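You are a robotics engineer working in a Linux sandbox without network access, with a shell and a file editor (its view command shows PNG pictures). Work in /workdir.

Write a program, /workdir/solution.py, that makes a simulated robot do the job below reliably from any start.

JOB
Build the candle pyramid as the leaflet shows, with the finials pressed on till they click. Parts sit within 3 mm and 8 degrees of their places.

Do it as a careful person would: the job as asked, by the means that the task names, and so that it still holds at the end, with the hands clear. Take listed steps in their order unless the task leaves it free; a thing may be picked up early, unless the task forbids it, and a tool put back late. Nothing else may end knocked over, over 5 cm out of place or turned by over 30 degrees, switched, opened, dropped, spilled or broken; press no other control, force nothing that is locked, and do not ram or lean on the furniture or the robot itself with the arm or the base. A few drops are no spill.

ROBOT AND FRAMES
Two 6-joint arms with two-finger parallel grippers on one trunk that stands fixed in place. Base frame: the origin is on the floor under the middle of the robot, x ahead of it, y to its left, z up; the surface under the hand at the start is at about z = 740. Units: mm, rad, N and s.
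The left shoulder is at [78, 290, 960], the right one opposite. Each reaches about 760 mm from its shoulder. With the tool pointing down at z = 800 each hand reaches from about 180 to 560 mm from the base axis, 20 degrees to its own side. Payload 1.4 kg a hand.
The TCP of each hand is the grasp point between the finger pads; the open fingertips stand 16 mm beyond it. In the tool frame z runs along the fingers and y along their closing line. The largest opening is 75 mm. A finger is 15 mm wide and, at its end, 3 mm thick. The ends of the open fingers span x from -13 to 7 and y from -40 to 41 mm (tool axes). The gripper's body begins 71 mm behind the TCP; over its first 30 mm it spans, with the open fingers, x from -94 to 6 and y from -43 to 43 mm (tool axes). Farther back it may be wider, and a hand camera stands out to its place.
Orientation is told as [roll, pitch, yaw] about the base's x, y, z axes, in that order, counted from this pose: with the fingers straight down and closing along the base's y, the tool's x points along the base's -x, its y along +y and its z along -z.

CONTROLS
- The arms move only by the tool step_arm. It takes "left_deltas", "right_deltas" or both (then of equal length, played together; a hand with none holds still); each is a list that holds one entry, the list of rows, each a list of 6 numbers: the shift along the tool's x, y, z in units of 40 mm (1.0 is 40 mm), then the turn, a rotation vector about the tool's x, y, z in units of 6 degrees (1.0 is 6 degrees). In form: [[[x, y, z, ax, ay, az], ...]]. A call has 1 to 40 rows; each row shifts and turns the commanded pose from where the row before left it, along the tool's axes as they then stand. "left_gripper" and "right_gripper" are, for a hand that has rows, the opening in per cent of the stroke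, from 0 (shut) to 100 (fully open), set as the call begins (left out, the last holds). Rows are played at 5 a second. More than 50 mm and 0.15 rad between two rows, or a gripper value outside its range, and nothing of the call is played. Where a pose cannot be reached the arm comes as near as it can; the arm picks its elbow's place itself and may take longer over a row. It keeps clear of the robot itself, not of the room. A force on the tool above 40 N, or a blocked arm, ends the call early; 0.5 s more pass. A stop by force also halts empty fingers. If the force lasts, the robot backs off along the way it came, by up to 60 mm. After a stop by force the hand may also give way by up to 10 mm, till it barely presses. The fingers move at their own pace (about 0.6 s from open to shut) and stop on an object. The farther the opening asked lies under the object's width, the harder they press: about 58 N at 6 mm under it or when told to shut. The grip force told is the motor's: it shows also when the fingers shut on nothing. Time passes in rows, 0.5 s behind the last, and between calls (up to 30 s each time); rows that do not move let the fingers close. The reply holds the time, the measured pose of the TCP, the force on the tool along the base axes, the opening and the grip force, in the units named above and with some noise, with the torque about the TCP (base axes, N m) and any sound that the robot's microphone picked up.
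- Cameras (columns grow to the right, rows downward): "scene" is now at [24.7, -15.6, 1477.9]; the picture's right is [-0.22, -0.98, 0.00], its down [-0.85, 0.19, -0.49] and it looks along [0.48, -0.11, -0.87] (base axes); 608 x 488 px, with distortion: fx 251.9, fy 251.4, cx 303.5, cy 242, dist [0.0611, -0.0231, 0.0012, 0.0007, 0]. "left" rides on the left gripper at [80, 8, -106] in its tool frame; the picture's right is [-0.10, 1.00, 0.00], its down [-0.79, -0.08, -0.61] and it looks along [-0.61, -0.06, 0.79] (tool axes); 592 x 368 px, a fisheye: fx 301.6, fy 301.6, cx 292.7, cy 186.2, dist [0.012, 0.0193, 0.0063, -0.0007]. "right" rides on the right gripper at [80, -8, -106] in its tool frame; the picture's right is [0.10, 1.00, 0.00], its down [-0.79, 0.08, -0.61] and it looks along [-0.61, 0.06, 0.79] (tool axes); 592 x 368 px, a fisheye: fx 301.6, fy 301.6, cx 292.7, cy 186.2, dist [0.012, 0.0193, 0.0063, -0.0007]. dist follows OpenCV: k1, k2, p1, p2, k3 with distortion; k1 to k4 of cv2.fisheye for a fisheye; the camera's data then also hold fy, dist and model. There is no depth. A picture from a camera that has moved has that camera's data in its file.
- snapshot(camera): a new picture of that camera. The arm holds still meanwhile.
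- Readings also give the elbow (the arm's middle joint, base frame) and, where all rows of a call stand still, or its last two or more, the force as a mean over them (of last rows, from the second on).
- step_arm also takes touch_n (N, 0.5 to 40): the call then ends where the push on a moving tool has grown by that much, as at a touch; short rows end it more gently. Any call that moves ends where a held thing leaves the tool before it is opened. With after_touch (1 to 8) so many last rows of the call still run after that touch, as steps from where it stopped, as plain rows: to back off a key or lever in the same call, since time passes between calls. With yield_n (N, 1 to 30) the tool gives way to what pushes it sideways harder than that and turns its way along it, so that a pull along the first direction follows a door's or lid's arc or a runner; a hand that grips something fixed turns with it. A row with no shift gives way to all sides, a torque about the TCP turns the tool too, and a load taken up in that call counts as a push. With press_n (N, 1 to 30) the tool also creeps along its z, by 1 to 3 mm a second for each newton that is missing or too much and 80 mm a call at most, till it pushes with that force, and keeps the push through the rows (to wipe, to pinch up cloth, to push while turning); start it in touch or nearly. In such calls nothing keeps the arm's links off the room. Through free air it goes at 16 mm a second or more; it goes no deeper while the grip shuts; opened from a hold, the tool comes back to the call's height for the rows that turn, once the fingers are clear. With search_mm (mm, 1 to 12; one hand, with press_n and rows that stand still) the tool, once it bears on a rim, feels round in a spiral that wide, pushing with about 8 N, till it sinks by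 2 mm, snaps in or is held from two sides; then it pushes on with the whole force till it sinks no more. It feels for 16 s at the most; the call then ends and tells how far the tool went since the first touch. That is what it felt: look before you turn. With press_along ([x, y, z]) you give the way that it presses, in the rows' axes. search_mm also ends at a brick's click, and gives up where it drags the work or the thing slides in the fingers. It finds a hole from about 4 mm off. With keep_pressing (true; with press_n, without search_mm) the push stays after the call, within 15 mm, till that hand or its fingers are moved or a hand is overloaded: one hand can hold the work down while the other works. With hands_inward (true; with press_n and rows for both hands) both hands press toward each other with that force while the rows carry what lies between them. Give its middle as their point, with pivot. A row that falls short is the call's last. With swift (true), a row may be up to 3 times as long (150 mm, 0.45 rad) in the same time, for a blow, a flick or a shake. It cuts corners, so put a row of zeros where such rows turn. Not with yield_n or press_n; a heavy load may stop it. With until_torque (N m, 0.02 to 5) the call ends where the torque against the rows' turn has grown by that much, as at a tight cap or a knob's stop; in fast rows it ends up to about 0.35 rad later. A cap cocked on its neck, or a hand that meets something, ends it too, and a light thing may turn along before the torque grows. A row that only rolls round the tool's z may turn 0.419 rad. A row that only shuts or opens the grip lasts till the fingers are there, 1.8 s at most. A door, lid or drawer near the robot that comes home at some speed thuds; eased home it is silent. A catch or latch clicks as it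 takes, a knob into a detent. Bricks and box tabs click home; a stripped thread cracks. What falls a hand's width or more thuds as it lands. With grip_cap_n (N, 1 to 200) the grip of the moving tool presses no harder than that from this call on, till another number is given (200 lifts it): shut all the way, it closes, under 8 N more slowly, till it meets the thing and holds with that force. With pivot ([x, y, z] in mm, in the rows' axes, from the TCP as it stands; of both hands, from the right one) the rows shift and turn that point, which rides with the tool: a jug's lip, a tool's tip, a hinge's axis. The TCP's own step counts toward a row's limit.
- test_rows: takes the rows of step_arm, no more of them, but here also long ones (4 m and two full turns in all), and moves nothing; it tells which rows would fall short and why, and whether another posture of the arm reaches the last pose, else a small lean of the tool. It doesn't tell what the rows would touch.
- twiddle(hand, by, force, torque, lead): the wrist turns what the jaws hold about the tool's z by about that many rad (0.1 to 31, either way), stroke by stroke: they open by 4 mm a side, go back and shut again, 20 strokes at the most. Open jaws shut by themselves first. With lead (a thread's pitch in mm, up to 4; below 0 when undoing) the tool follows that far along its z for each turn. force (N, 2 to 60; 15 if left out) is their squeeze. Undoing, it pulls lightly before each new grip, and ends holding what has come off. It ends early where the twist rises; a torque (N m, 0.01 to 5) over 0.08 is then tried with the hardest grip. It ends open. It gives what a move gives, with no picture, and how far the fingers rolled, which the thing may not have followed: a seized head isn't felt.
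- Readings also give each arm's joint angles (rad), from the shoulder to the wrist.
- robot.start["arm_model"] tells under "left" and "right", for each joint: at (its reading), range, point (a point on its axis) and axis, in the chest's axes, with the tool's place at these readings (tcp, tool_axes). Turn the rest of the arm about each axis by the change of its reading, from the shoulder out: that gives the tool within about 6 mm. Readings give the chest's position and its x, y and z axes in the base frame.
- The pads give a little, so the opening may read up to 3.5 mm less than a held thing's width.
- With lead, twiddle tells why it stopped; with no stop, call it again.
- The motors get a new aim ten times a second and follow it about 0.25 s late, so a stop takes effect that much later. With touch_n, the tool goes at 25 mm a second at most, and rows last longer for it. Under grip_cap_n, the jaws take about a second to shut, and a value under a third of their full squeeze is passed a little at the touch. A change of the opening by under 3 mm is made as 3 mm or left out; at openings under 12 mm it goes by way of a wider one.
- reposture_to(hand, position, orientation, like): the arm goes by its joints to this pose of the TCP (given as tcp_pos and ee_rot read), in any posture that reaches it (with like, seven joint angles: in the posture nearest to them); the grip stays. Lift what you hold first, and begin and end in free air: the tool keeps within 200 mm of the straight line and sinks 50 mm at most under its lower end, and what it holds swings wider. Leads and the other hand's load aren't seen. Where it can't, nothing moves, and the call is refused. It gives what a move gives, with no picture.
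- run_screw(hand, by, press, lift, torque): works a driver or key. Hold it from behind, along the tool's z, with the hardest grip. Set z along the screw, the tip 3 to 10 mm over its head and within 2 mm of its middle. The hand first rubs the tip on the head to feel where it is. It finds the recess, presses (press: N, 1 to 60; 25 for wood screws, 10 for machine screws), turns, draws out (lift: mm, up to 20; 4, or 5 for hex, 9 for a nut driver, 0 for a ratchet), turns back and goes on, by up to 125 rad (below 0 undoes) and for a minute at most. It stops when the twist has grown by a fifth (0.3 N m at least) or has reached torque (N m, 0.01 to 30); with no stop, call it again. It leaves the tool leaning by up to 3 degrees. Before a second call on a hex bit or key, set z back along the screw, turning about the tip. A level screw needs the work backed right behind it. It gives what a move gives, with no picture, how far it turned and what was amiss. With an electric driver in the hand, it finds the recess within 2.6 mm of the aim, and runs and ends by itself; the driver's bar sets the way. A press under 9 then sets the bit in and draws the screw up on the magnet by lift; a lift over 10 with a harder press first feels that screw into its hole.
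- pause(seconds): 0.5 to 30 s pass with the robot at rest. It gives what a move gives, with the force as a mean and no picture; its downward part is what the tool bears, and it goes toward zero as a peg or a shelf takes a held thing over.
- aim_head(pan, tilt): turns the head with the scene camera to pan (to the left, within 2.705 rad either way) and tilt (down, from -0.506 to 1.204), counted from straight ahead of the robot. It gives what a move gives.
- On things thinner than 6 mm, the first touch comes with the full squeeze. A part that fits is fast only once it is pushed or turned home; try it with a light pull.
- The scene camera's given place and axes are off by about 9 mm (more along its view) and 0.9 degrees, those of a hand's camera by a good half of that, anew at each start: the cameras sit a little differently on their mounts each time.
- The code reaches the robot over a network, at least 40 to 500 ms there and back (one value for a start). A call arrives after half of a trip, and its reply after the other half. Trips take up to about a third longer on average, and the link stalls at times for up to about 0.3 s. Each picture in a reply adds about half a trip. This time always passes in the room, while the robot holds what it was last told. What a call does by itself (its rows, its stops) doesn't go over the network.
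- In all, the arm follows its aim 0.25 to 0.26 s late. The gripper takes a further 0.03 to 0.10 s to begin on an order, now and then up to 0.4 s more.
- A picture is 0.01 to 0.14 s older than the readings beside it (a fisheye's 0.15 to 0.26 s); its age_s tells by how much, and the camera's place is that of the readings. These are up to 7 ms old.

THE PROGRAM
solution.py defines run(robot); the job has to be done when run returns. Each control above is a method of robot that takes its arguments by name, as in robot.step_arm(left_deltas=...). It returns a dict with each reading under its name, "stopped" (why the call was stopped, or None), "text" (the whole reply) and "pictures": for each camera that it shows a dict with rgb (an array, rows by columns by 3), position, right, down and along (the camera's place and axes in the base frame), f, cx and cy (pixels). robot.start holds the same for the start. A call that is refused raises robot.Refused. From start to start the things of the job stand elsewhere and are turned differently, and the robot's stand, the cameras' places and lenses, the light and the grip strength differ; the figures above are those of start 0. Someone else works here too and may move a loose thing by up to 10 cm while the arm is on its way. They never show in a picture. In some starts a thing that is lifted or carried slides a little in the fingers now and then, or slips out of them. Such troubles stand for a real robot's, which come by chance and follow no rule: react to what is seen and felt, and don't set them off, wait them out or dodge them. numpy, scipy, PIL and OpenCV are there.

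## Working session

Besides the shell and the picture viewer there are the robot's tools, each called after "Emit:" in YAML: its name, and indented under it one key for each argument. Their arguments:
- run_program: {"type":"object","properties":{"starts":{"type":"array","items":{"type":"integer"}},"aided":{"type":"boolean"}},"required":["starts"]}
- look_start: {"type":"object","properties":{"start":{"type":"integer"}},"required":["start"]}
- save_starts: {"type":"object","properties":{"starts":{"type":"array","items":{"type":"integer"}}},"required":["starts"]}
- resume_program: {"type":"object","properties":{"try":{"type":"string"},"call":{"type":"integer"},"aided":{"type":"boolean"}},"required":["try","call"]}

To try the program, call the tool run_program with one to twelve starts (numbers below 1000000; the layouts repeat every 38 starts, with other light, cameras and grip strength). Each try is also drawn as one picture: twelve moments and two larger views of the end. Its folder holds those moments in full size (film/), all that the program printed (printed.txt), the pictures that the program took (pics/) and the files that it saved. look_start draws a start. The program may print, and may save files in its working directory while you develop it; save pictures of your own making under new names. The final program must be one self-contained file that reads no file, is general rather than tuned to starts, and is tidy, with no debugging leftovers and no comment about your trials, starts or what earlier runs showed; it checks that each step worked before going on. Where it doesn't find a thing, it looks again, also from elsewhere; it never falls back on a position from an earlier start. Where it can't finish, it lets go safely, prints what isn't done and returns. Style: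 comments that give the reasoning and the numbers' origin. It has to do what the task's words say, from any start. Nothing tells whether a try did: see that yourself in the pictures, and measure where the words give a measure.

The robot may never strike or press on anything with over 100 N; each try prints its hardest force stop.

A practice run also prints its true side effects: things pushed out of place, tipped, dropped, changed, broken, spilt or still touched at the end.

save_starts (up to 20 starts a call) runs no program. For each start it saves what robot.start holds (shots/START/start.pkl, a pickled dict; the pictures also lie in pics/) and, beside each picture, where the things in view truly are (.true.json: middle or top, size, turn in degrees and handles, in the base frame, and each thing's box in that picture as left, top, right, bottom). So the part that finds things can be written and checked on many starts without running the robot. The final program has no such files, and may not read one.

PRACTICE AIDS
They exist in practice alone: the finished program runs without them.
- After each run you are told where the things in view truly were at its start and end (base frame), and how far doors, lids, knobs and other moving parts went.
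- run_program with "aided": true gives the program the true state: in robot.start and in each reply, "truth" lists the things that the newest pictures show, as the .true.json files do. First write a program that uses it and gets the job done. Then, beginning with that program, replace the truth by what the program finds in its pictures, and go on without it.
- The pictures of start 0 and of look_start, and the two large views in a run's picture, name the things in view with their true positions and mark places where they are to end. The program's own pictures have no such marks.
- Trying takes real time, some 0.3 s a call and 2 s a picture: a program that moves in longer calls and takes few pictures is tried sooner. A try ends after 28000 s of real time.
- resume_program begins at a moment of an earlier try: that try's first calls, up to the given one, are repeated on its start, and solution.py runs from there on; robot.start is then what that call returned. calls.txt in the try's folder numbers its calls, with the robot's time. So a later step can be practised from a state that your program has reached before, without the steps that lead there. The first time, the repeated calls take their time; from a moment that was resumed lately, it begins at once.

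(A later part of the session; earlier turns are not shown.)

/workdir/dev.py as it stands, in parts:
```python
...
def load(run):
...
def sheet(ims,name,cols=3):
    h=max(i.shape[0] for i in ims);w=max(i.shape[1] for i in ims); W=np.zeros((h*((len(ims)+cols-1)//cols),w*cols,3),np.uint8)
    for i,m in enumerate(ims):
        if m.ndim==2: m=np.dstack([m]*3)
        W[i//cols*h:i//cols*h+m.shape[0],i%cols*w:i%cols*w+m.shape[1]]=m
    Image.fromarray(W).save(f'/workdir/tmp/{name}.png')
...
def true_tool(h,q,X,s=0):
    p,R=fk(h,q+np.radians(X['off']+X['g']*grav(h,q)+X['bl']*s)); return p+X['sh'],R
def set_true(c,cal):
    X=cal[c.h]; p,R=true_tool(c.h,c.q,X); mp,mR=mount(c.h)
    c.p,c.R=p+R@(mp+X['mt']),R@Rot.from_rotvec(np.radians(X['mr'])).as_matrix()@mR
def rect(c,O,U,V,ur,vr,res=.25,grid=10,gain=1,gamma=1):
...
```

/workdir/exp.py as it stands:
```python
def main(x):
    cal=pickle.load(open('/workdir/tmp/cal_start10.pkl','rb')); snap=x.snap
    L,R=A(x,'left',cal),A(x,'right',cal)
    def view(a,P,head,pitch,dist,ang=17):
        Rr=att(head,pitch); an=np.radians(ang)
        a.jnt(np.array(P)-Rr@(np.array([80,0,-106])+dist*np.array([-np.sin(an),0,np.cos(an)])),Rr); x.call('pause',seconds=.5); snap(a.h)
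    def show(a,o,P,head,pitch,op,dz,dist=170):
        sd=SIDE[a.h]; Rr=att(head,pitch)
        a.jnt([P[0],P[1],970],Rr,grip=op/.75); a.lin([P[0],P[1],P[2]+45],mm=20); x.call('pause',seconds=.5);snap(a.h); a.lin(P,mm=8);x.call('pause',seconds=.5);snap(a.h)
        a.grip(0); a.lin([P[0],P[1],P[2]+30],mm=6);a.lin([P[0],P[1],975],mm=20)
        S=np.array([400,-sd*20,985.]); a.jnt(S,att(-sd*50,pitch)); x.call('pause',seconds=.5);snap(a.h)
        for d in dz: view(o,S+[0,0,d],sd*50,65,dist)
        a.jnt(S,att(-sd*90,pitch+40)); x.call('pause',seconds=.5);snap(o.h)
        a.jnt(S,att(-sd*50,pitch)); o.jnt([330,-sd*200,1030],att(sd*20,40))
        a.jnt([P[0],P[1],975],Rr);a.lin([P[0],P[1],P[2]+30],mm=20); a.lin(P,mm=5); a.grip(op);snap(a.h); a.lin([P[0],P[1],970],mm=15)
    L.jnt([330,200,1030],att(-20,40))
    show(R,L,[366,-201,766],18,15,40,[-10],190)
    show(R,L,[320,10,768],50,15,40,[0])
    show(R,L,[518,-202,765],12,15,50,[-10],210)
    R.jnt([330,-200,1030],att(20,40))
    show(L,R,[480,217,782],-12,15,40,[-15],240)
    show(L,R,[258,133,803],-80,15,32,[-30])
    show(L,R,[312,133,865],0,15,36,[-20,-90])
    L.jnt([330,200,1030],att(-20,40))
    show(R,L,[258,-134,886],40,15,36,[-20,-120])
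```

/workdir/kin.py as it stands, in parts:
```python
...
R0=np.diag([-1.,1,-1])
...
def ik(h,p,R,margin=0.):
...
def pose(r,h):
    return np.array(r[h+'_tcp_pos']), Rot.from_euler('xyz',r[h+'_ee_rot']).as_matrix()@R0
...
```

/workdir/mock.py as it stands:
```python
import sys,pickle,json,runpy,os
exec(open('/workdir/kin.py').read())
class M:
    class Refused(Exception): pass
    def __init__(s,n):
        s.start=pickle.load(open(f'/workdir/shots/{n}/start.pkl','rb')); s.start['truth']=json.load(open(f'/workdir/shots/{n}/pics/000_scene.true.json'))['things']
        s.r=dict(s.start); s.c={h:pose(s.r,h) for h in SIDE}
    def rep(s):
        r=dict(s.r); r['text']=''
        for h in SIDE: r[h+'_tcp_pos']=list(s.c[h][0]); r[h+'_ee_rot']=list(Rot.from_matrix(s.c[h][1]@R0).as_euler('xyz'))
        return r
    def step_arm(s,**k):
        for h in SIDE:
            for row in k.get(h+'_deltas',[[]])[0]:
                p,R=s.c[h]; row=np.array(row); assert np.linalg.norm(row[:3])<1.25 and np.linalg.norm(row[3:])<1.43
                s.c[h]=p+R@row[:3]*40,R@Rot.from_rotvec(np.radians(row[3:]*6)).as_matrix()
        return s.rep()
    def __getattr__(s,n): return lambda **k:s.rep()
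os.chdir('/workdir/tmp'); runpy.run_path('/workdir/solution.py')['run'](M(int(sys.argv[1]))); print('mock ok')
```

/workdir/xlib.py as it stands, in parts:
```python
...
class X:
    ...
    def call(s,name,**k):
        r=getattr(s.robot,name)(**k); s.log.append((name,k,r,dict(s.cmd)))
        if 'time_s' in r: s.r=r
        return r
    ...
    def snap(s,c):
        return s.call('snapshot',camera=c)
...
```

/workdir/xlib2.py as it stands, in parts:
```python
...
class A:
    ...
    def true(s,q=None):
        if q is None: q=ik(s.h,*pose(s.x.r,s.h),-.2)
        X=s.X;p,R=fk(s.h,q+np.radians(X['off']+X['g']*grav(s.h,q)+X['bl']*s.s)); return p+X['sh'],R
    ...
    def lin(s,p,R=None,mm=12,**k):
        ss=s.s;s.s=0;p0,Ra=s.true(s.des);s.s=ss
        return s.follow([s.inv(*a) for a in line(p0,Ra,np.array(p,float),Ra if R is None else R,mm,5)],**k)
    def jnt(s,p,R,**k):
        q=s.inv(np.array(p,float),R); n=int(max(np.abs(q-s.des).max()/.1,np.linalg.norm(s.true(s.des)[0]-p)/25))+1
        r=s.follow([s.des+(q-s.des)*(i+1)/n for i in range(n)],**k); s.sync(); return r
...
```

View /workdir/start0/pics/000_scene.png

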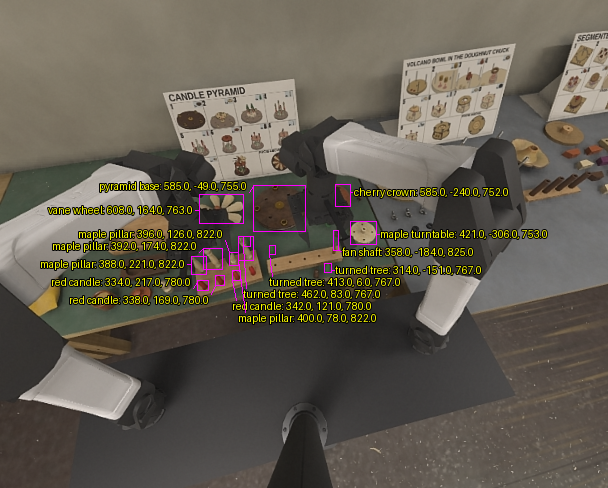

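```bash
cd /workdir && ls tmp runs/005_start1/pics runs/011_start10/pics | head -120; cat runs/011_start10/printed.txt | tail -40; python3 - <<'E'
import json
print(json.dumps(json.load(open('/workdir/shots/10/pics/000_scene.true.json')))[:4000])
E
```

```text
runs/005_start1/pics:
000_left.json
000_left.png
000_right.json
000_right.png
000_scene.json
000_scene.png
003_scene.json
003_scene.png
009_right.json
009_right.png
012_right.json
012_right.png
014_right.json
014_right.png
016_right.json
016_right.png
019_right.json
019_right.png
021_right.json
021_right.png
023_right.json
023_right.png
026_right.json
026_right.png
028_right.json
028_right.png
030_right.json
030_right.png

runs/011_start10/pics:
000_left.json
000_left.png
000_right.json
000_right.png
000_scene.json
000_scene.png
008_right.json
008_right.png
012_right.json
012_right.png
020_right.json
020_right.png

tmp:
a.png
b.png
cal_start10.pkl
cal_start21.pkl
cal_start8.pkl
log.pkl
m0.png
m1.png
obs.pkl
  sync [2.82 0.2  0.25]
5 r at [ 360.48 -202.88  807.85] err [-5.44 -1.87 -3.1 ] [-0.3, 0.4, 2.9] 40.0 0.1 
8 r at [ 363.19 -201.32  767.05] err [-2.72 -0.31  1.09] [0.4, -0.3, 7.4] 40.0 0.1 
11 r at [ 364.38 -200.63  766.91] err [-1.52  0.38  0.95] [-0.3, 1.2, 1.9] 0.0 41.9 
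12 r at [ 362.97 -201.13  793.33] err [-2.93 -0.12 -2.62] [-1.2, 0.5, -5.6] 0.0 41.3 
13 r at [ 368.48 -199.73  972.37] err [ 2.55  1.27 -2.6 ] [-0.2, 0.2, -4.8] 0.0 41.9 
14 r at [396.2   22.32 982.18] err [-3.75  2.35 -2.79] [-11.5, -10.9, -8.2] 0.0 41.6 
  sync [-0.29 -0.67  2.44]
18 l at [ 360.29   65.64 1024.96] err [-2.22  0.99 -4.14] [-0.6, 1.4, 5.2] 74.9 0.1 
Traceback (most recent call last):
  File "solution.py", line 91, in run
    try: main(x)
         ~~~~^^^
  File "solution.py", line 145, in main
    show(R,L,[366,-201,766],18,15,40,[-10],190)
    ~~~~^^^^^^^^^^^^^^^^^^^^^^^^^^^^^^^^^^^^^^^
  File "solution.py", line 140, in show
    for d in dz: view(o,S+[0,0,d],sd*50,65,dist)
                 ~~~~^^^^^^^^^^^^^^^^^^^^^^^^^^^
  File "solution.py", line 134, in view
    a.jnt(np.array(P)-Rr@(np.array([80,0,-106])+dist*np.array([-np.sin(an),0,np.cos(an)])),Rr); x.call('pause',seconds=.5); snap(a.h)
    ~~~~~^^^^^^^^^^^^^^^^^^^^^^^^^^^^^^^^^^^^^^^^^^^^^^^^^^^^^^^^^^^^^^^^^^^^^^^^^^^^^^^^^^^^^
  File "solution.py", line 122, in jnt
    r=s.follow([s.des+(q-s.des)*(i+1)/n for i in range(n)],**k); s.sync(); return r
                                                                 ~~~~~~^^
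  File "solution.py", line 125, in sync
    s.x.call('reposture_to',hand=s.h,position=[float(v) for v in p],orientation=[float(v) for v in Rot.from_matrix(R@R0).as_euler('xyz')],like=s.x.r[s.h+'_joint angles']); print('  sync',s.true()[0]-a)
    ~~~~~~~~^^^^^^^^^^^^^^^^^^^^^^^^^^^^^^^^^^^^^^^^^^^^^^^^^^^^^^^^^^^^^^^^^^^^^^^^^^^^^^^^^^^^^^^^^^^^^^^^^^^^^^^^^^^^^^^^^^^^^^^^^^^^^^^^^^^^^^^^^^^^^^^^^^^^^^^^^^^^^^
  File "solution.py", line 57, in call
    r=getattr(s.robot,name)(**k); s.log.append((name,k,r,dict(s.cmd)))
Refused: it found no way there; nothing moved
{"time_s": 0.0, "things": [{"name": "pyramid base", "centre": [445.0, 10.0, 755.0], "size": [190.0, 190.0, 31.0], "yaw": -90.0, "tilt": 0, "foot_top_z": [740.0, 771.0], "box": [262, 191, 328, 253]}, {"name": "maple turntable", "centre": [366.0, -201.0, 753.0], "size": [86.0, 86.0, 27.0], "yaw": -82.0, "tilt": 0, "foot_top_z": [740.0, 767.0], "box": [356, 235, 388, 263]}, {"name": "cherry crown", "centre": [518.0, -202.0, 752.0], "size": [140.0, 140.0, 25.0], "yaw": -105.0, "tilt": 0, "foot_top_z": [740.0, 765.0], "box": [343, 193, 391, 222]}, {"name": "fan shaft", "centre": [258.0, -134.0, 825.0], "size": [16.0, 16.0, 162.0], "yaw": -90.0, "tilt": 0, "foot_top_z": [744.0, 906.0], "box": [351, 259, 364, 280]}, {"name": "vane wheel", "centre": [480.0, 217.0, 763.0], "size": [170.0, 170.0, 46.0], "yaw": -175.0, "tilt": 0, "foot_top_z": [740.0, 786.0], "box": [198, 185, 254, 237]}, {"name": "maple pillar", "centre": [312.0, 277.0, 822.0], "size": [18.0, 18.0, 139.0], "yaw": -90.0, "tilt": 0, "foot_top_z": [753.0, 892.0], "box": [171, 239, 196, 265]}, {"name": "turned tree", "centre": [203.0, 185.0, 767.0], "size": [21.0, 21.0, 55.0], "yaw": -162.0, "tilt": 0, "foot_top_z": [740.0, 795.0], "box": [218, 299, 228, 309]},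 {"name": "red candle", "centre": [258.0, 277.0, 780.0], "size": [14.0, 14.0, 72.0], "yaw": -90.0, "tilt": 0, "foot_top_z": [744.0, 816.0], "box": [180, 274, 192, 285]}, {"name": "maple pillar", "centre": [312.0, 229.0, 822.0], "size": [18.0, 18.0, 139.0], "yaw": -90.0, "tilt": 0, "foot_top_z": [753.0, 892.0], "box": [193, 239, 214, 265]}, {"name": "turned tree", "centre": [201.0, -294.0, 767.0], "size": [21.0, 21.0, 55.0], "yaw": 13.0, "tilt": 0, "foot_top_z": [740.0, 795.0], "box": [413, 300, 424, 311]}, {"name": "red candle", "centre": [258.0, 229.0, 780.0], "size": [14.0, 14.0, 72.0], "yaw": -90.0, "tilt": 0, "foot_top_z": [744.0, 816.0], "box": [200, 274, 211, 285]}, {"name": "maple pillar", "centre": [312.0, 181.0, 822.0], "size": [18.0, 18.0, 139.0], "yaw": -90.0, "tilt": 0, "foot_top_z": [753.0, 892.0], "box": [215, 239, 233, 265]}, {"name": "turned tree", "centre": [320.0, 10.0, 767.0], "size": [21.0, 21.0, 55.0], "yaw": -176.0, "tilt": 0, "foot_top_z": [740.0, 795.0], "box": [291, 255, 299, 265]}, {"name": "red candle", "centre": [258.0, 181.0, 780.0], "size": [14.0, 14.0, 72.0], "yaw": -90.0, "tilt": 0, "foot_top_z": [744.0, 816.0], "box": [221, 275, 230, 285]}, {"name": "maple pillar", "centre": [312.0, 133.0, 822.0], "size": [18.0, 18.0, 139.0], "yaw": -90.0, "tilt": 0, "foot_top_z": [753.0, 892.0], "box": [236, 239, 251, 266]}, {"name": "turned tree", "centre": [299.0, -118.0, 767.0], "size": [21.0, 21.0, 55.0], "yaw": -137.0, "tilt": 0, "foot_top_z": [740.0, 795.0], "box": [339, 263, 348, 272]}]}
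```

View /workdir/runs/011_start10/film.png

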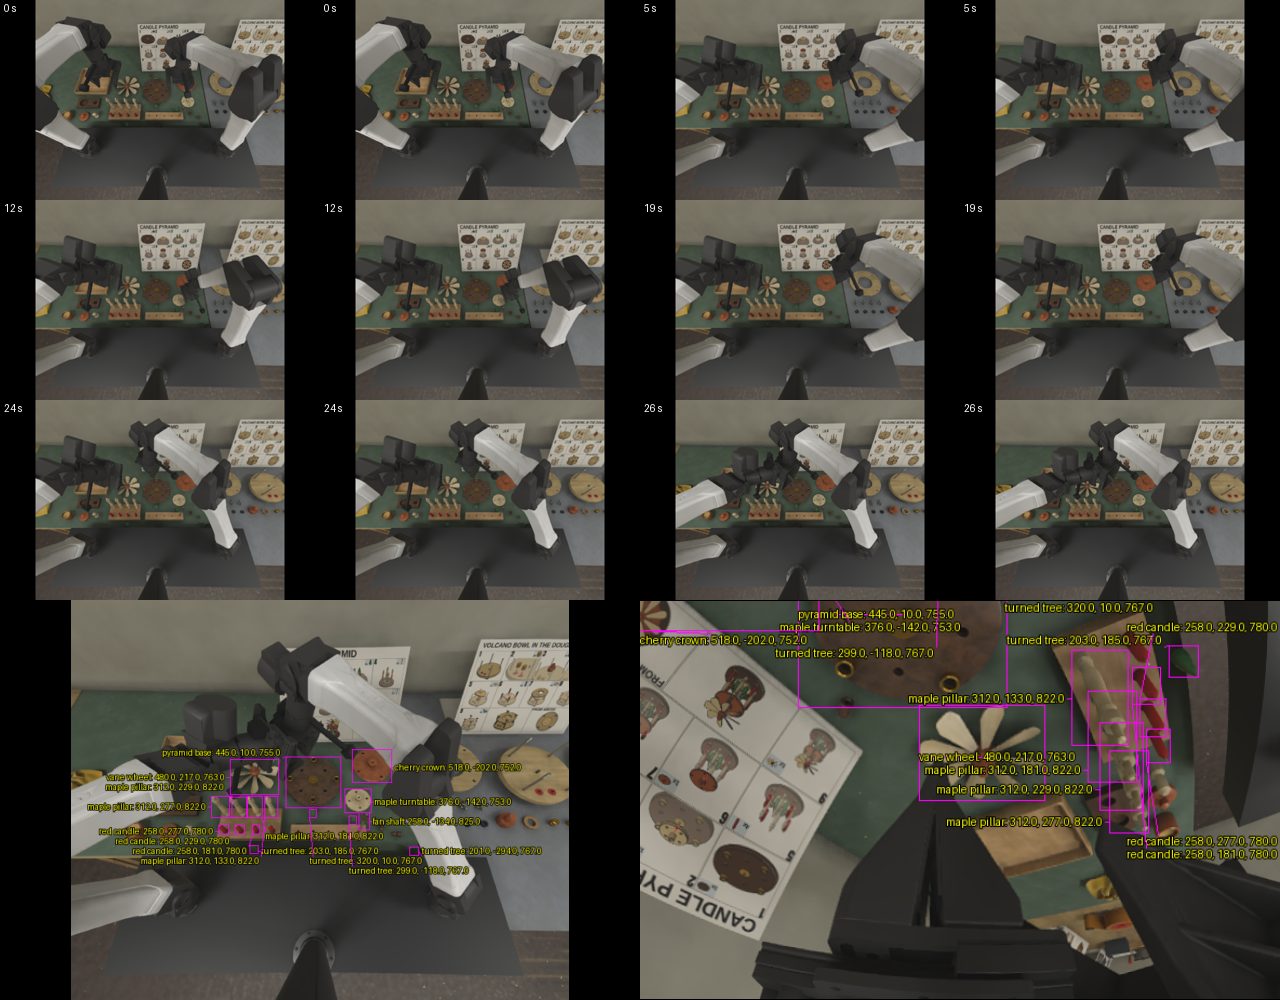

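```bash
cd /workdir && python3 - <<'E'
s=open('xlib2.py').read()
s=s.replace("""        s.x.call('reposture_to',hand=s.h,position=[float(v) for v in p],orientation=[float(v) for v in Rot.from_matrix(R@R0).as_euler('xyz')],like=s.x.r[s.h+'_joint angles']); print('  sync',s.true()[0]-a)""",
"""        try: s.x.call('reposture_to',hand=s.h,position=[float(v) for v in p],orientation=[float(v) for v in Rot.from_matrix(R@R0).as_euler('xyz')],like=s.x.r[s.h+'_joint angles'])
        except s.x.robot.Refused: print('  sync refused')""")
open('xlib2.py','w').write(s)
s=open('exp.py').read()
s=s.replace("""        a.jnt([P[0],P[1],970],Rr,grip=op/.75); a.lin([P[0],P[1],P[2]+45],mm=20)""","""        a.jnt([P[0],P[1],970],Rr,grip=op/.75)
        T=[t for t in snap(a.h)['truth'] if name in t['name']]; t=min(T,key=lambda t:np.hypot(t['centre'][0]-P[0],t['centre'][1]-P[1])); P=t['centre'][:2]+[P[2]]
        a.lin([P[0],P[1],970]);a.lin([P[0],P[1],P[2]+45],mm=20)""").replace("def show(a,o,P,","def show(name,a,o,P,")
for n,k in (('turntable','show(R,L,[366'),('tree','show(R,L,[320'),('crown','show(R,L,[518'),('wheel','show(L,R,[480'),('candle','show(L,R,[258'),('pillar','show(L,R,[312'),('shaft','show(R,L,[258')):
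    s=s.replace(k,k.replace('show(','show("%s",'%n))
open('exp.py','w').write(s)
E
cat kin.py xlib.py xlib2.py exp.py > solution.py; python3 mock.py 10 | tail -3
```

```text
264 r at [ 257.94 -134.03  885.97] err [-0.  0.  0.] [-0.9, -0.4, 0.2] 74.9 0.1 
266 r at [ 256.04 -135.75  978.39] err [-1.9  -1.72  8.42] [-0.9, -0.4, 0.2] 74.9 0.1 
mock ok
```

Emit:
run_program:
  starts: [10]
  aided: true

```text
start 10: the program ran to its end; ended at 374 s after 266 calls; force stops 0; side effects: none; picture: runs/012_start10/film.png
truly, at the start (base frame, mm): pyramid base middle [445.0, 10.0, 755.0], turned -90.0 degrees; maple turntable middle [366.0, -201.0, 753.0], turned -82.0 degrees; cherry crown middle [518.0, -202.0, 752.0], turned -105.0 degrees; fan shaft middle [258.0, -134.0, 825.0], turned -90.0 degrees; vane wheel middle [480.0, 217.0, 763.0], turned -175.0 degrees; maple pillar middle [312.0, 277.0, 822.0], turned -90.0 degrees; turned tree middle [203.0, 185.0, 767.0], turned -162.0 degrees; red candle middle [258.0, 277.0, 780.0], turned -90.0 degrees; maple pillar middle [312.0, 229.0, 822.0], turned -90.0 degrees; turned tree middle [201.0, -294.0, 767.0], turned 13.0 degrees; red candle middle [258.0, 229.0, 780.0], turned -90.0 degrees; maple pillar middle [312.0, 181.0, 822.0], turned -90.0 degrees; turned tree middle [320.0, 10.0, 767.0], turned -176.0 degrees; red candle middle [258.0, 181.0, 780.0], turned -90.0 degrees; maple pillar middle [312.0, 133.0, 822.0], turned -90.0 degrees; turned tree middle [299.0, -118.0, 767.0], turned -137.0 degrees
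truly, at the end (base frame, mm): pyramid base middle [445.0, 10.0, 755.0], turned -90.0 degrees; maple turntable middle [367.0, -196.0, 753.0], turned -82.0 degrees; cherry crown middle [515.0, -204.0, 752.0], turned -106.0 degrees; fan shaft middle [268.0, -116.0, 784.0], turned -16.0 degrees; vane wheel middle [480.0, 219.0, 763.0], turned -174.0 degrees; maple pillar middle [312.0, 277.0, 822.0], turned -90.0 degrees; turned tree middle [203.0, 185.0, 767.0], turned -162.0 degrees; red candle middle [258.0, 277.0, 780.0], turned -90.0 degrees; maple pillar middle [312.0, 229.0, 822.0], turned -90.0 degrees; turned tree middle [201.0, -294.0, 767.0], turned 13.0 degrees; red candle middle [258.0, 229.0, 780.0], turned -90.0 degrees; maple pillar middle [312.0, 181.0, 822.0], turned -90.0 degrees; turned tree middle [318.0, 12.0, 767.0], turned -177.0 degrees; red candle middle [258.0, 180.0, 780.0], turned -101.0 degrees; maple pillar middle [312.0, 133.0, 823.0], turned -90.0 degrees; turned tree middle [299.0, -118.0, 767.0], turned -137.0 degrees
55 -8.32 -9.6 ] [0.5, -4.3, 4.0] 50.0 0.9 
  sync refused
200 r at [385.42 -49.87 956.6 ] err [10.18 -0.4  10.27] [-3.8, -4.2, 6.3] 50.0 0.0 
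  sync refused
203 l at [399.16 -15.09 977.51] err [-0.77  4.88 -7.46] [8.7, -6.3, 1.6] 15.8 53.7 
207 l at [399.18 -23.78 985.91] err [-0.73 -3.89  0.93] [-11.1, 10.7, -7.3] 15.8 53.8 
209 r at [ 331.07 -199.87 1029.78] err [ 1.11  0.13 -0.18] [-0.6, 2.7, -6.2] 50.0 0.0 
211 l at [310.47 135.61 973.35] err [-1.43  2.52 -1.63] [6.3, -4.7, 2.6] 15.8 53.7 
213 l at [307.48 136.2  891.3 ] err [-4.42  3.12 -3.66] [-0.7, -1.0, 4.0] 15.8 54.6 
214 l at [310.07 132.78 864.46] err [-1.83 -0.31 -0.49] [0.1, 0.1, 4.1] 15.8 53.9 
215 l at [311.05 133.05 864.71] err [-0.86 -0.03 -0.24] [-1.5, 1.0, 0.5] 36.0 0.0 
217 l at [311.87 132.8  969.24] err [-0.03 -0.28 -0.74] [2.1, 0.4, -5.1] 36.0 0.0 
218 l at [ 328.14  202.14 1033.57] err [-1.77  2.09  3.63] [2.3, -3.7, 4.3] 36.0 0.1 
220 r at [ 256.49 -133.83  964.46] err [-1.45  0.2  -5.51] [-3.0, -6.8, -5.4] 36.0 0.1 
223 r at [ 255.68 -135.2   964.82] err [-2.27 -1.17 -5.15] [-3.4, -3.5, -3.7] 36.0 0.0 
224 r at [ 254.54 -136.74  927.75] err [-3.41 -2.71 -3.22] [-0.2, 1.1, 3.6] 36.0 0.1 
227 r at [ 257.06 -133.83  884.81] err [-0.88  0.2  -1.16] [-0.8, 0.9, 4.1] 36.0 0.0 
230 r at [ 258.28 -131.97  885.11] err [ 0.34  2.06 -0.86] [3.8, 2.2, 0.3] 14.8 53.9 
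231 r at [ 256.89 -134.59  913.79] err [-1.05 -0.56 -2.17] [0.4, 0.4, -5.6] 14.8 54.2 
232 r at [ 258.5  -133.51  974.61] err [ 0.56  0.51 -0.37] [0.0, 0.9, -5.8] 14.8 54.1 
233 r at [397.26  19.35 982.26] err [-2.69 -0.62 -2.7 ] [-10.8, -11.9, -7.4] 14.8 55.6 
237 l at [ 373.32   55.6  1005.48] err [ -1.93   6.12 -10.83] [-2.4, 3.7, 4.4] 36.0 0.5 
  sync refused
240 l at [373.53  55.47 905.25] err [ -1.71   5.99 -11.05] [0.5, 1.6, 4.9] 36.0 0.1 
244 r at [403.77   6.64 967.99] err [  3.83 -13.34 -16.98] [10.2, 4.1, 0.6] 14.8 54.3 
248 r at [399.69  23.56 983.24] err [-0.26  3.59 -1.72] [-10.5, -11.3, -7.9] 14.8 54.1 
250 l at [ 333.46  199.87 1031.73] err [ 3.54 -0.18  1.79] [-0.5, -2.3, -5.8] 36.0 0.1 
252 r at [ 255.33 -135.92  976.61] err [-2.61 -1.9   1.64] [3.4, 4.6, 3.1] 14.8 52.8 
254 r at [ 253.93 -137.29  913.23] err [-4.01 -3.26 -2.74] [-0.5, 0.0, 3.9] 14.8 53.4 
255 r at [ 256.08 -135.85  902.95] err [-1.85 -1.82 16.98] [-1.2, 0.8, 21.7] 14.8 53.7 
256 r at [ 254.03 -137.3   886.14] err [-3.91 -3.27  0.17] [0.1, 0.6, 0.7] 35.6 0.0 
258 r at [ 259.36 -133.76  969.8 ] err [ 1.42  0.27 -0.17] [-0.1, 0.2, -5.5] 35.6 0.0
```

```bash
cd /workdir && grep -v sync runs/012_start10/printed.txt | awk '{print $1,$2,$(NF-1),$NF}' | tr '\n' ';' | cut -c1-3000; cat > a5.py <<'E'
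from dev import *
log,cs=load('012_start10')
print([(k,c.i,c.h[0]) for k,c in enumerate(cs)])
E
python3 a5.py
```

```text
1 l 74.9 0.0;3 r 40.0 0.2;6 r 40.0 0.0;7 r 40.0 0.1;10 r 40.0 0.1;13 r 16.9 54.4;14 r 16.9 54.2;15 r 16.9 53.9;16 r 16.9 54.3;20 l 74.9 0.0;23 r 16.9 54.3;27 r 16.9 53.7;28 l 74.9 0.1;30 r 16.9 53.7;32 r 16.9 53.7;33 r 16.9 54.0;34 r 39.6 0.1;36 r 40.0 0.1;37 r 40.0 0.1;40 r 40.0 0.1;41 r 40.0 0.1;44 r 40.0 0.2;47 r 20.2 53.6;48 r 19.4 54.4;49 r 19.4 54.1;50 r 19.4 53.8;54 l 74.9 0.0;57 r 19.4 54.2;61 r 19.4 53.6;63 l 74.9 0.1;65 r 19.4 53.6;67 r 19.4 53.8;68 r 19.4 54.3;69 r 40.3 0.1;71 r 40.3 0.2;72 r 50.4 0.0;75 r 50.4 0.0;76 r 50.4 0.1;79 r 50.4 0.0;82 r 31.0 54.3;83 r 31.0 53.9;84 r 31.0 54.0;85 r 31.0 54.0;89 l 74.9 0.0;92 r 31.0 53.4;96 r 31.0 54.0;98 l 74.9 0.1;100 r 31.0 53.7;102 r 31.0 53.8;103 r 31.0 54.2;104 r 50.0 0.1;106 r 50.0 0.1;107 r 50.0 0.0;109 l 40.0 0.0;112 l 40.0 0.0;113 l 40.0 0.0;116 l 40.0 0.0;119 l 16.6 54.0;120 l 16.6 53.8;121 l 16.6 54.6;122 l 16.6 54.2;126 r 50.0 0.0;130 l 16.6 54.4;134 l 16.6 53.6;136 r 50.0 0.0;138 l 16.6 53.8;140 l 16.6 54.3;141 l 16.6 53.8;142 l 40.3 0.2;144 l 40.3 0.1;145 l 32.4 0.1;148 l 32.4 0.0;149 l 32.4 0.0;152 l 32.4 0.1;155 l 13.0 53.5;156 l 13.0 53.7;157 l 13.0 54.2;158 l 13.0 54.4;162 r 50.0 0.1;165 l 13.0 53.8;169 l 13.0 54.0;171 r 50.0 0.0;173 l 12.6 53.7;175 l 12.6 53.6;176 l 12.6 53.8;177 l 31.7 0.0;179 l 31.7 0.0;180 l 35.6 0.1;183 l 35.6 0.1;184 l 35.6 0.1;187 l 35.6 0.1;190 l 15.8 53.6;191 l 15.8 53.8;192 l 15.8 54.0;193 l 15.8 53.9;197 r 50.0 0.9;200 r 50.0 0.0;203 l 15.8 53.7;207 l 15.8 53.8;209 r 50.0 0.0;211 l 15.8 53.7;213 l 15.8 54.6;214 l 15.8 53.9;215 l 36.0 0.0;217 l 36.0 0.0;218 l 36.0 0.1;220 r 36.0 0.1;223 r 36.0 0.0;224 r 36.0 0.1;227 r 36.0 0.0;230 r 14.8 53.9;231 r 14.8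 54.2;232 r 14.8 54.1;233 r 14.8 55.6;237 l 36.0 0.5;240 l 36.0 0.1;244 r 14.8 54.3;248 r 14.8 54.1;250 l 36.0 0.1;252 r 14.8 52.8;254 r 14.8 53.4;255 r 14.8 53.7;256 r 35.6 0.0;258 r 35.6 0.0;
[(0, 5, 'r'), (1, 9, 'r'), (2, 12, 'r'), (3, 19, 'r'), (4, 22, 'l'), (5, 26, 'l'), (6, 35, 'r'), (7, 39, 'r'), (8, 43, 'r'), (9, 46, 'r'), (10, 53, 'r'), (11, 56, 'l'), (12, 60, 'l'), (13, 70, 'r'), (14, 74, 'r'), (15, 78, 'r'), (16, 81, 'r'), (17, 88, 'r'), (18, 91, 'l'), (19, 95, 'l'), (20, 105, 'r'), (21, 111, 'l'), (22, 115, 'l'), (23, 118, 'l'), (24, 125, 'l'), (25, 129, 'r'), (26, 133, 'r'), (27, 143, 'l'), (28, 147, 'l'), (29, 151, 'l'), (30, 154, 'l'), (31, 161, 'l'), (32, 164, 'r'), (33, 168, 'r'), (34, 178, 'l'), (35, 182, 'l'), (36, 186, 'l'), (37, 189, 'l'), (38, 196, 'l'), (39, 199, 'r'), (40, 202, 'r'), (41, 206, 'r'), (42, 216, 'l'), (43, 222, 'r'), (44, 226, 'r'), (45, 229, 'r'), (46, 236, 'r'), (47, 239, 'l'), (48, 243, 'l'), (49, 247, 'l'), (50, 257, 'r')]
```

```bash
cd /workdir && cat > a5.py <<'E'
from dev import *
log,cs=load('012_start10')
g=lambda k:(np.clip((cs[k].rgb[::-1,::-1]/255.)**.8*1.15,0,1)*255).astype(np.uint8)
sheet([g(k) for k in (3,4,5,10,11,12,17,18,19,24,25,26)],'a')
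sheet([g(k) for k in (31,32,33,38,39,40,41,46,47,48,49,45)],'b')
E
python3 a5.py
```

```text
(no output)
```

View /workdir/tmp/a.png

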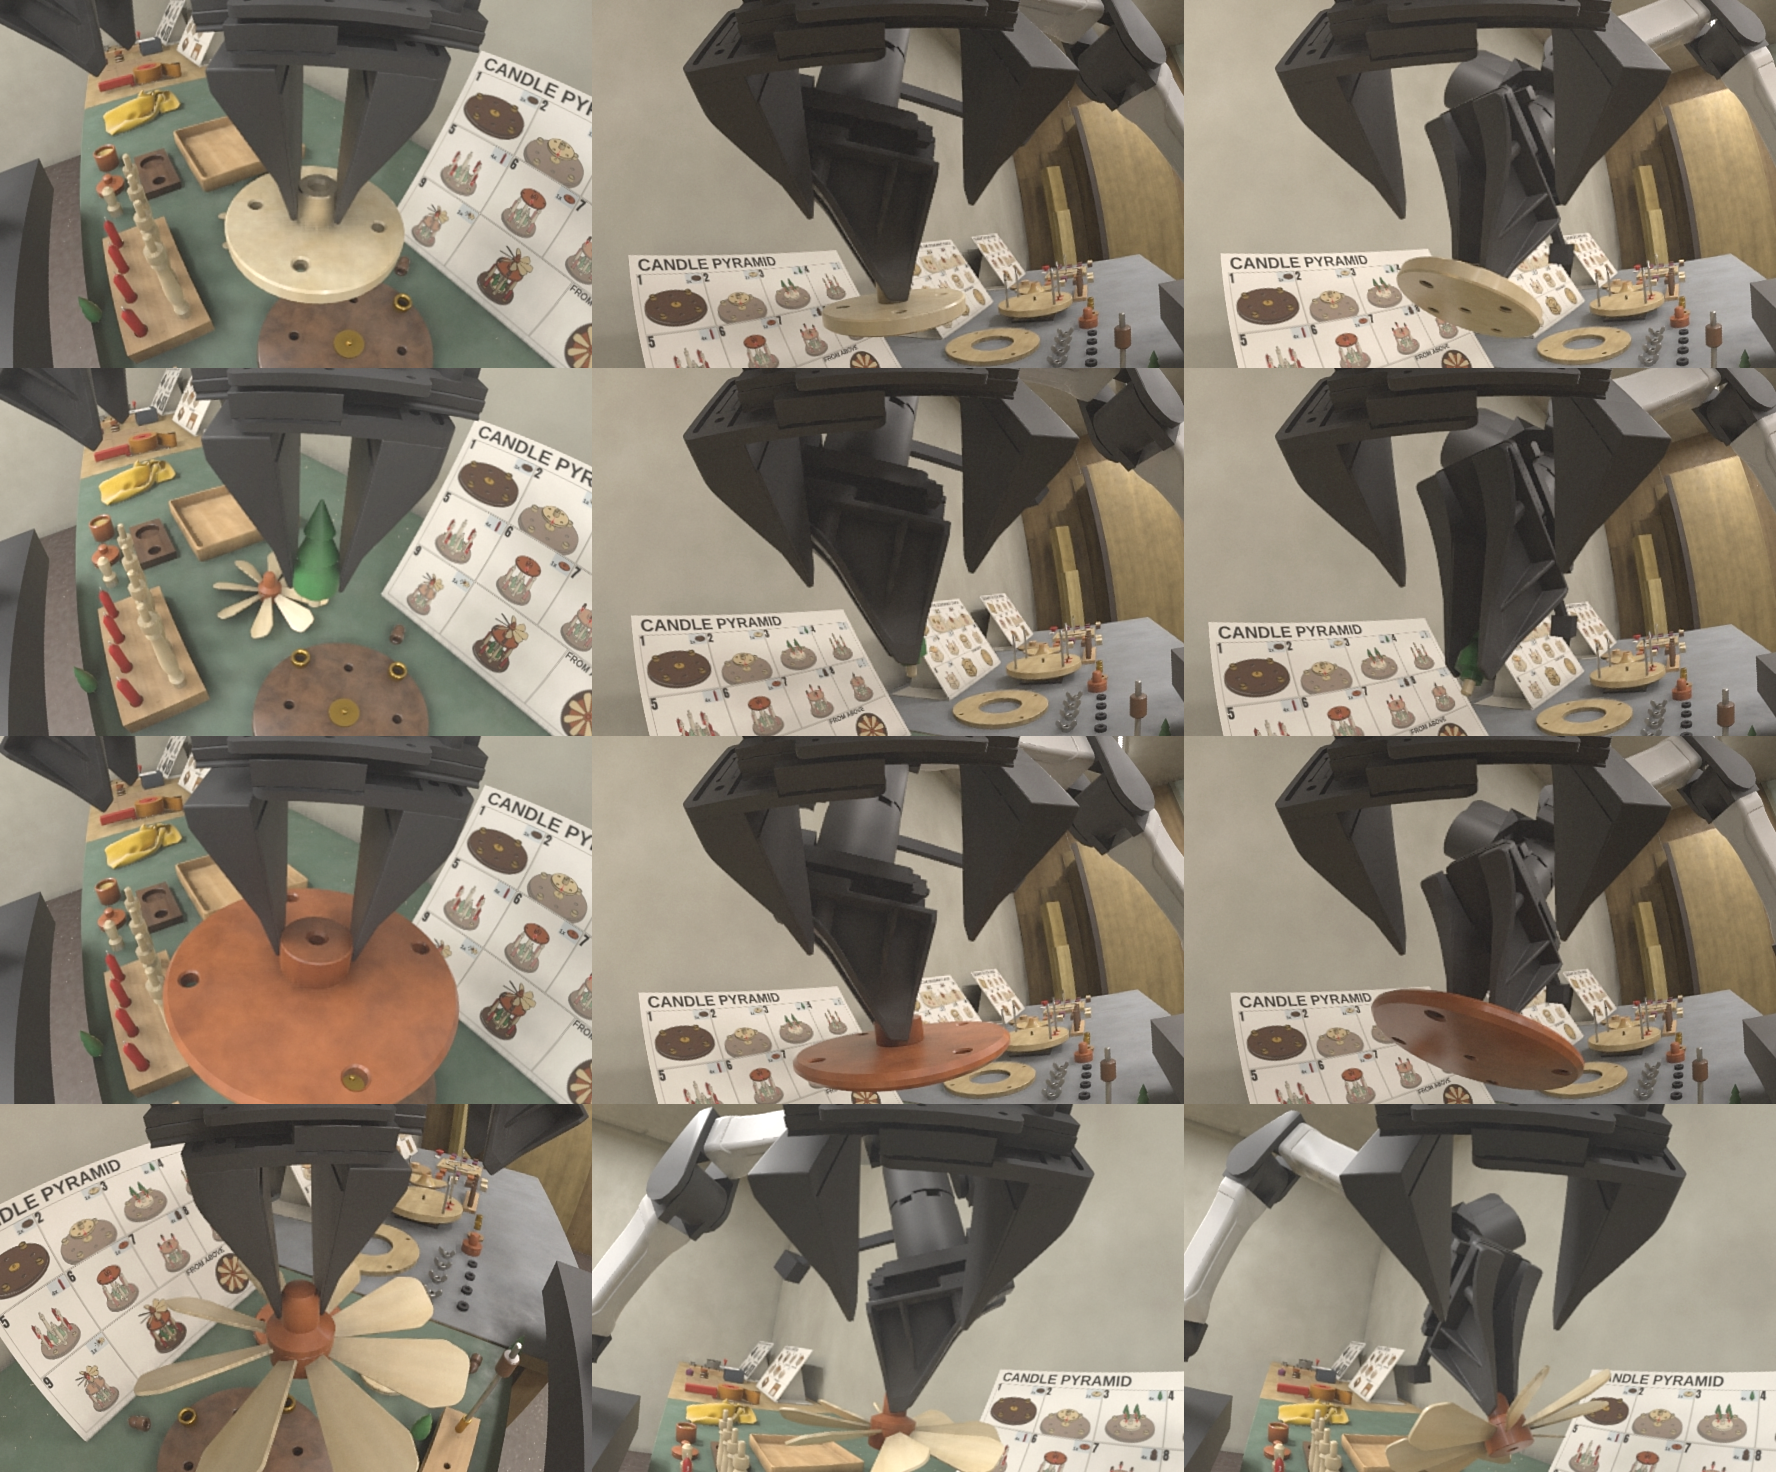

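View /workdir/tmp/b.png

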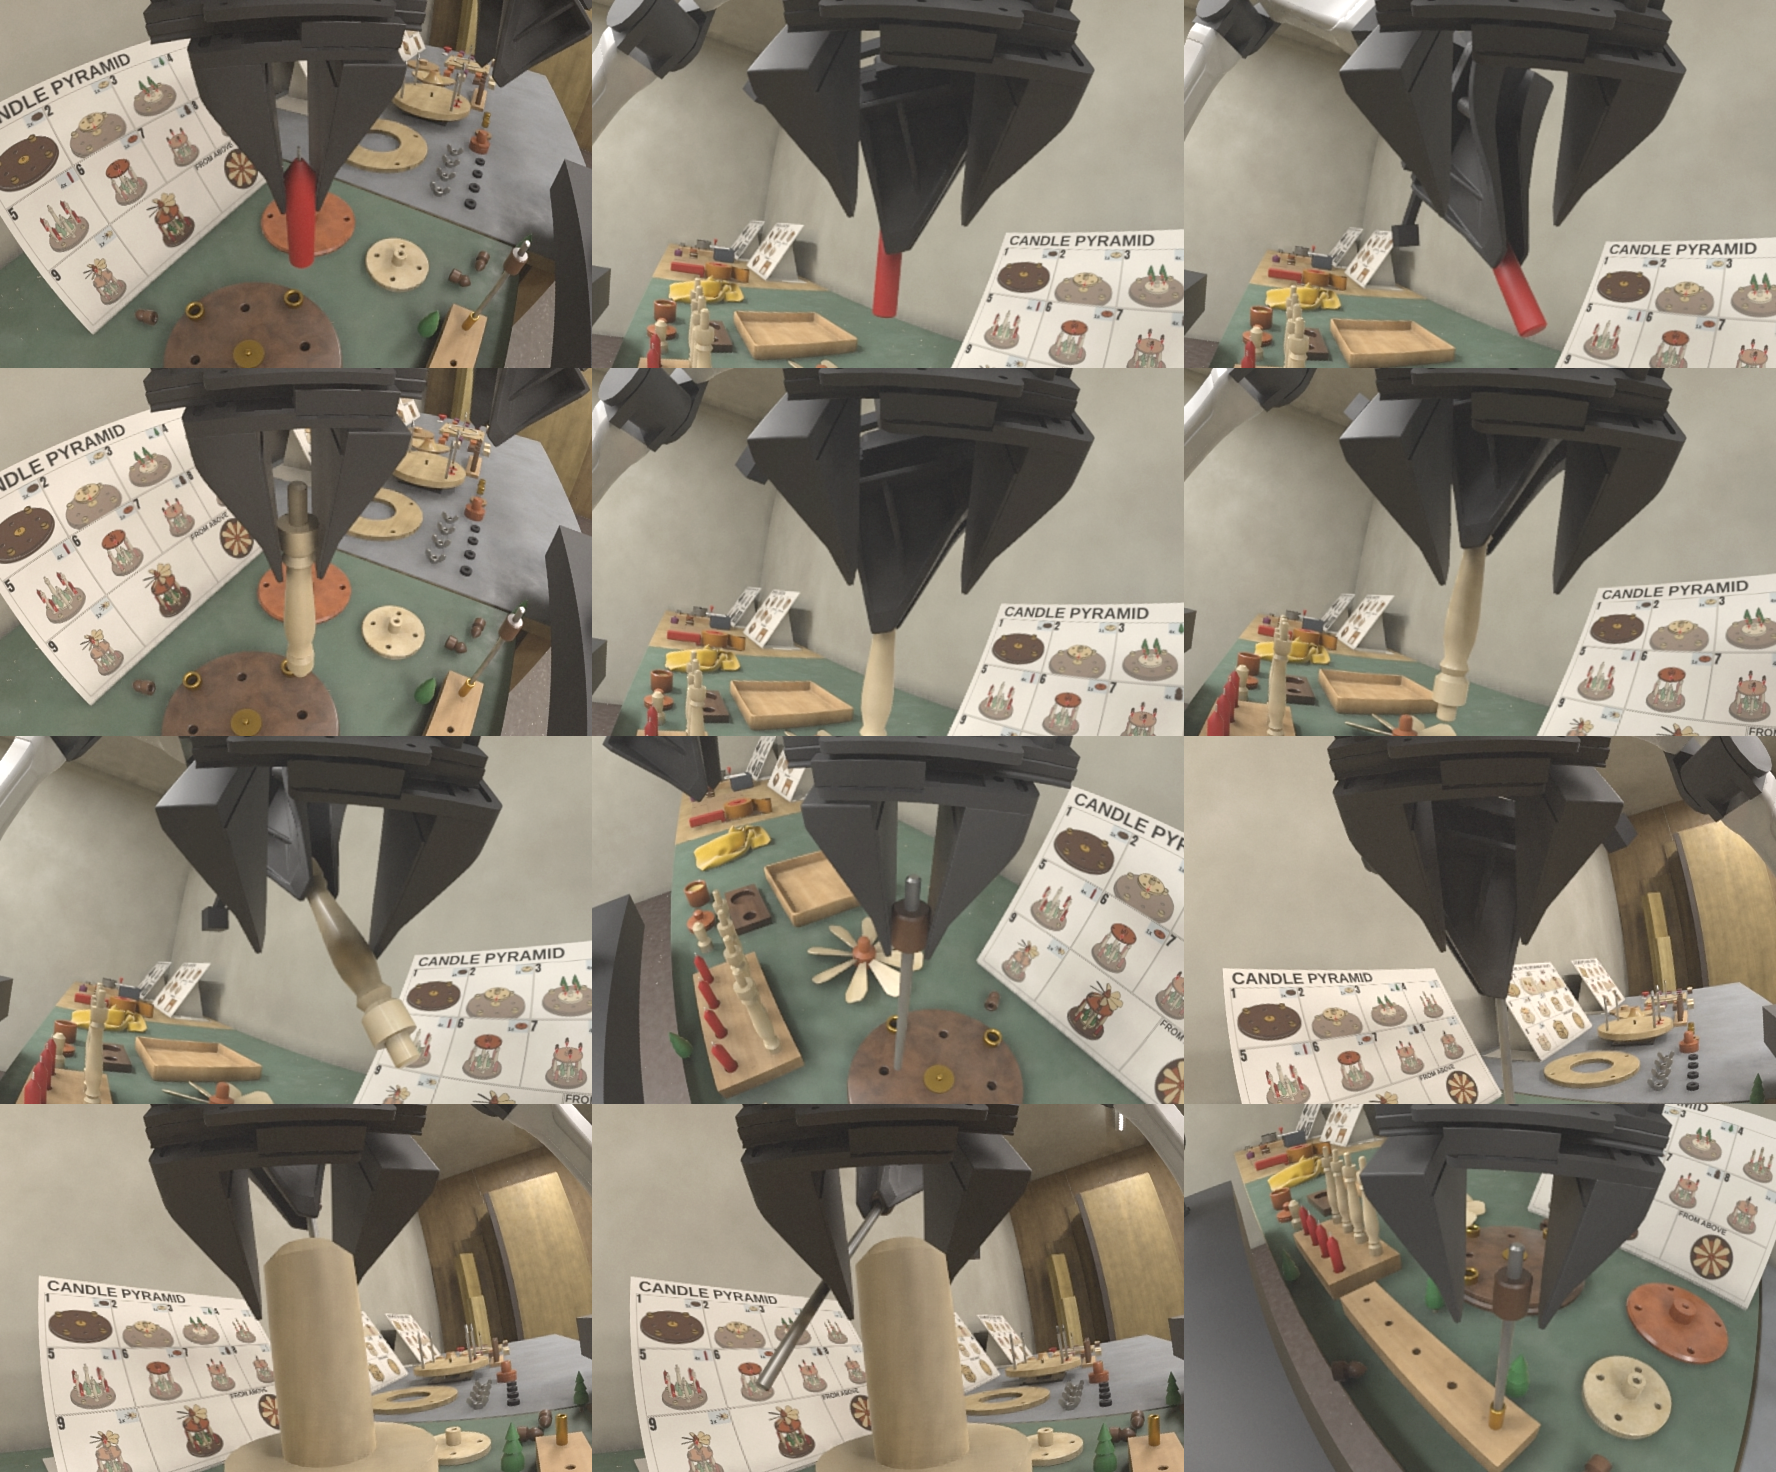

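```bash
cd /workdir && cat > a5.py <<'E'
from dev import *
log,cs=load('012_start10'); cal=pickle.load(open('tmp/cal_start10.pkl','rb'))
for c in cs: set_true(c,cal)
def tool(r,h): return true_tool(h,ik(h,*pose(r,h),-.2),cal[h])
def held(c,h,gi,P):
    p,R=tool(log[gi][2],h); o=R.T@(np.array(P,float)-p); a=R.T@[0,0,1.]
    p,R=tool(c.r,h); return p+R@o,R@a
def side(c,O,A,ur,vr,res=.125,**k):
    U=np.cross(O-c.p,A);U/=np.linalg.norm(U); print('elev',np.degrees(np.arcsin((c.p-O)@A/np.linalg.norm(c.p-O))),np.linalg.norm(c.p-O))
    return rect(c,O,U,-A,ur,vr,res,5,**k)
if __name__=='__main__':
    ims=[side(cs[40],*held(cs[40],'left',190,[312,133,753]),(-20,20),(-105,10),gamma=.8,gain=1.2),
    side(cs[41],*held(cs[41],'left',190,[312,133,753]),(-20,20),(-105,10),gamma=.8,gain=1.2),
    side(cs[32],*held(cs[32],'left',155,[258,181,744]),(-20,20),(-55,10),gamma=.8,gain=1.2),
    side(cs[11],*held(cs[11],'right',47,[320,10,740]),(-20,20),(-55,10),gamma=.7,gain=1.3),
    side(cs[49],*held(cs[49],'right',230,[258,-134,744]),(-20,20),(-55,10),gamma=.8,gain=1.2)]
    sheet(ims,'a',5)
E
python3 a5.py
```

```text
elev 20.407374917444912 170.29054664437308
elev -8.359051607291333 117.54975817607252
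elev 17.460420695049034 179.50343354332267
elev 14.482144917892112 190.49721324098005
elev -10.293510383726218 122.63452646434422
```

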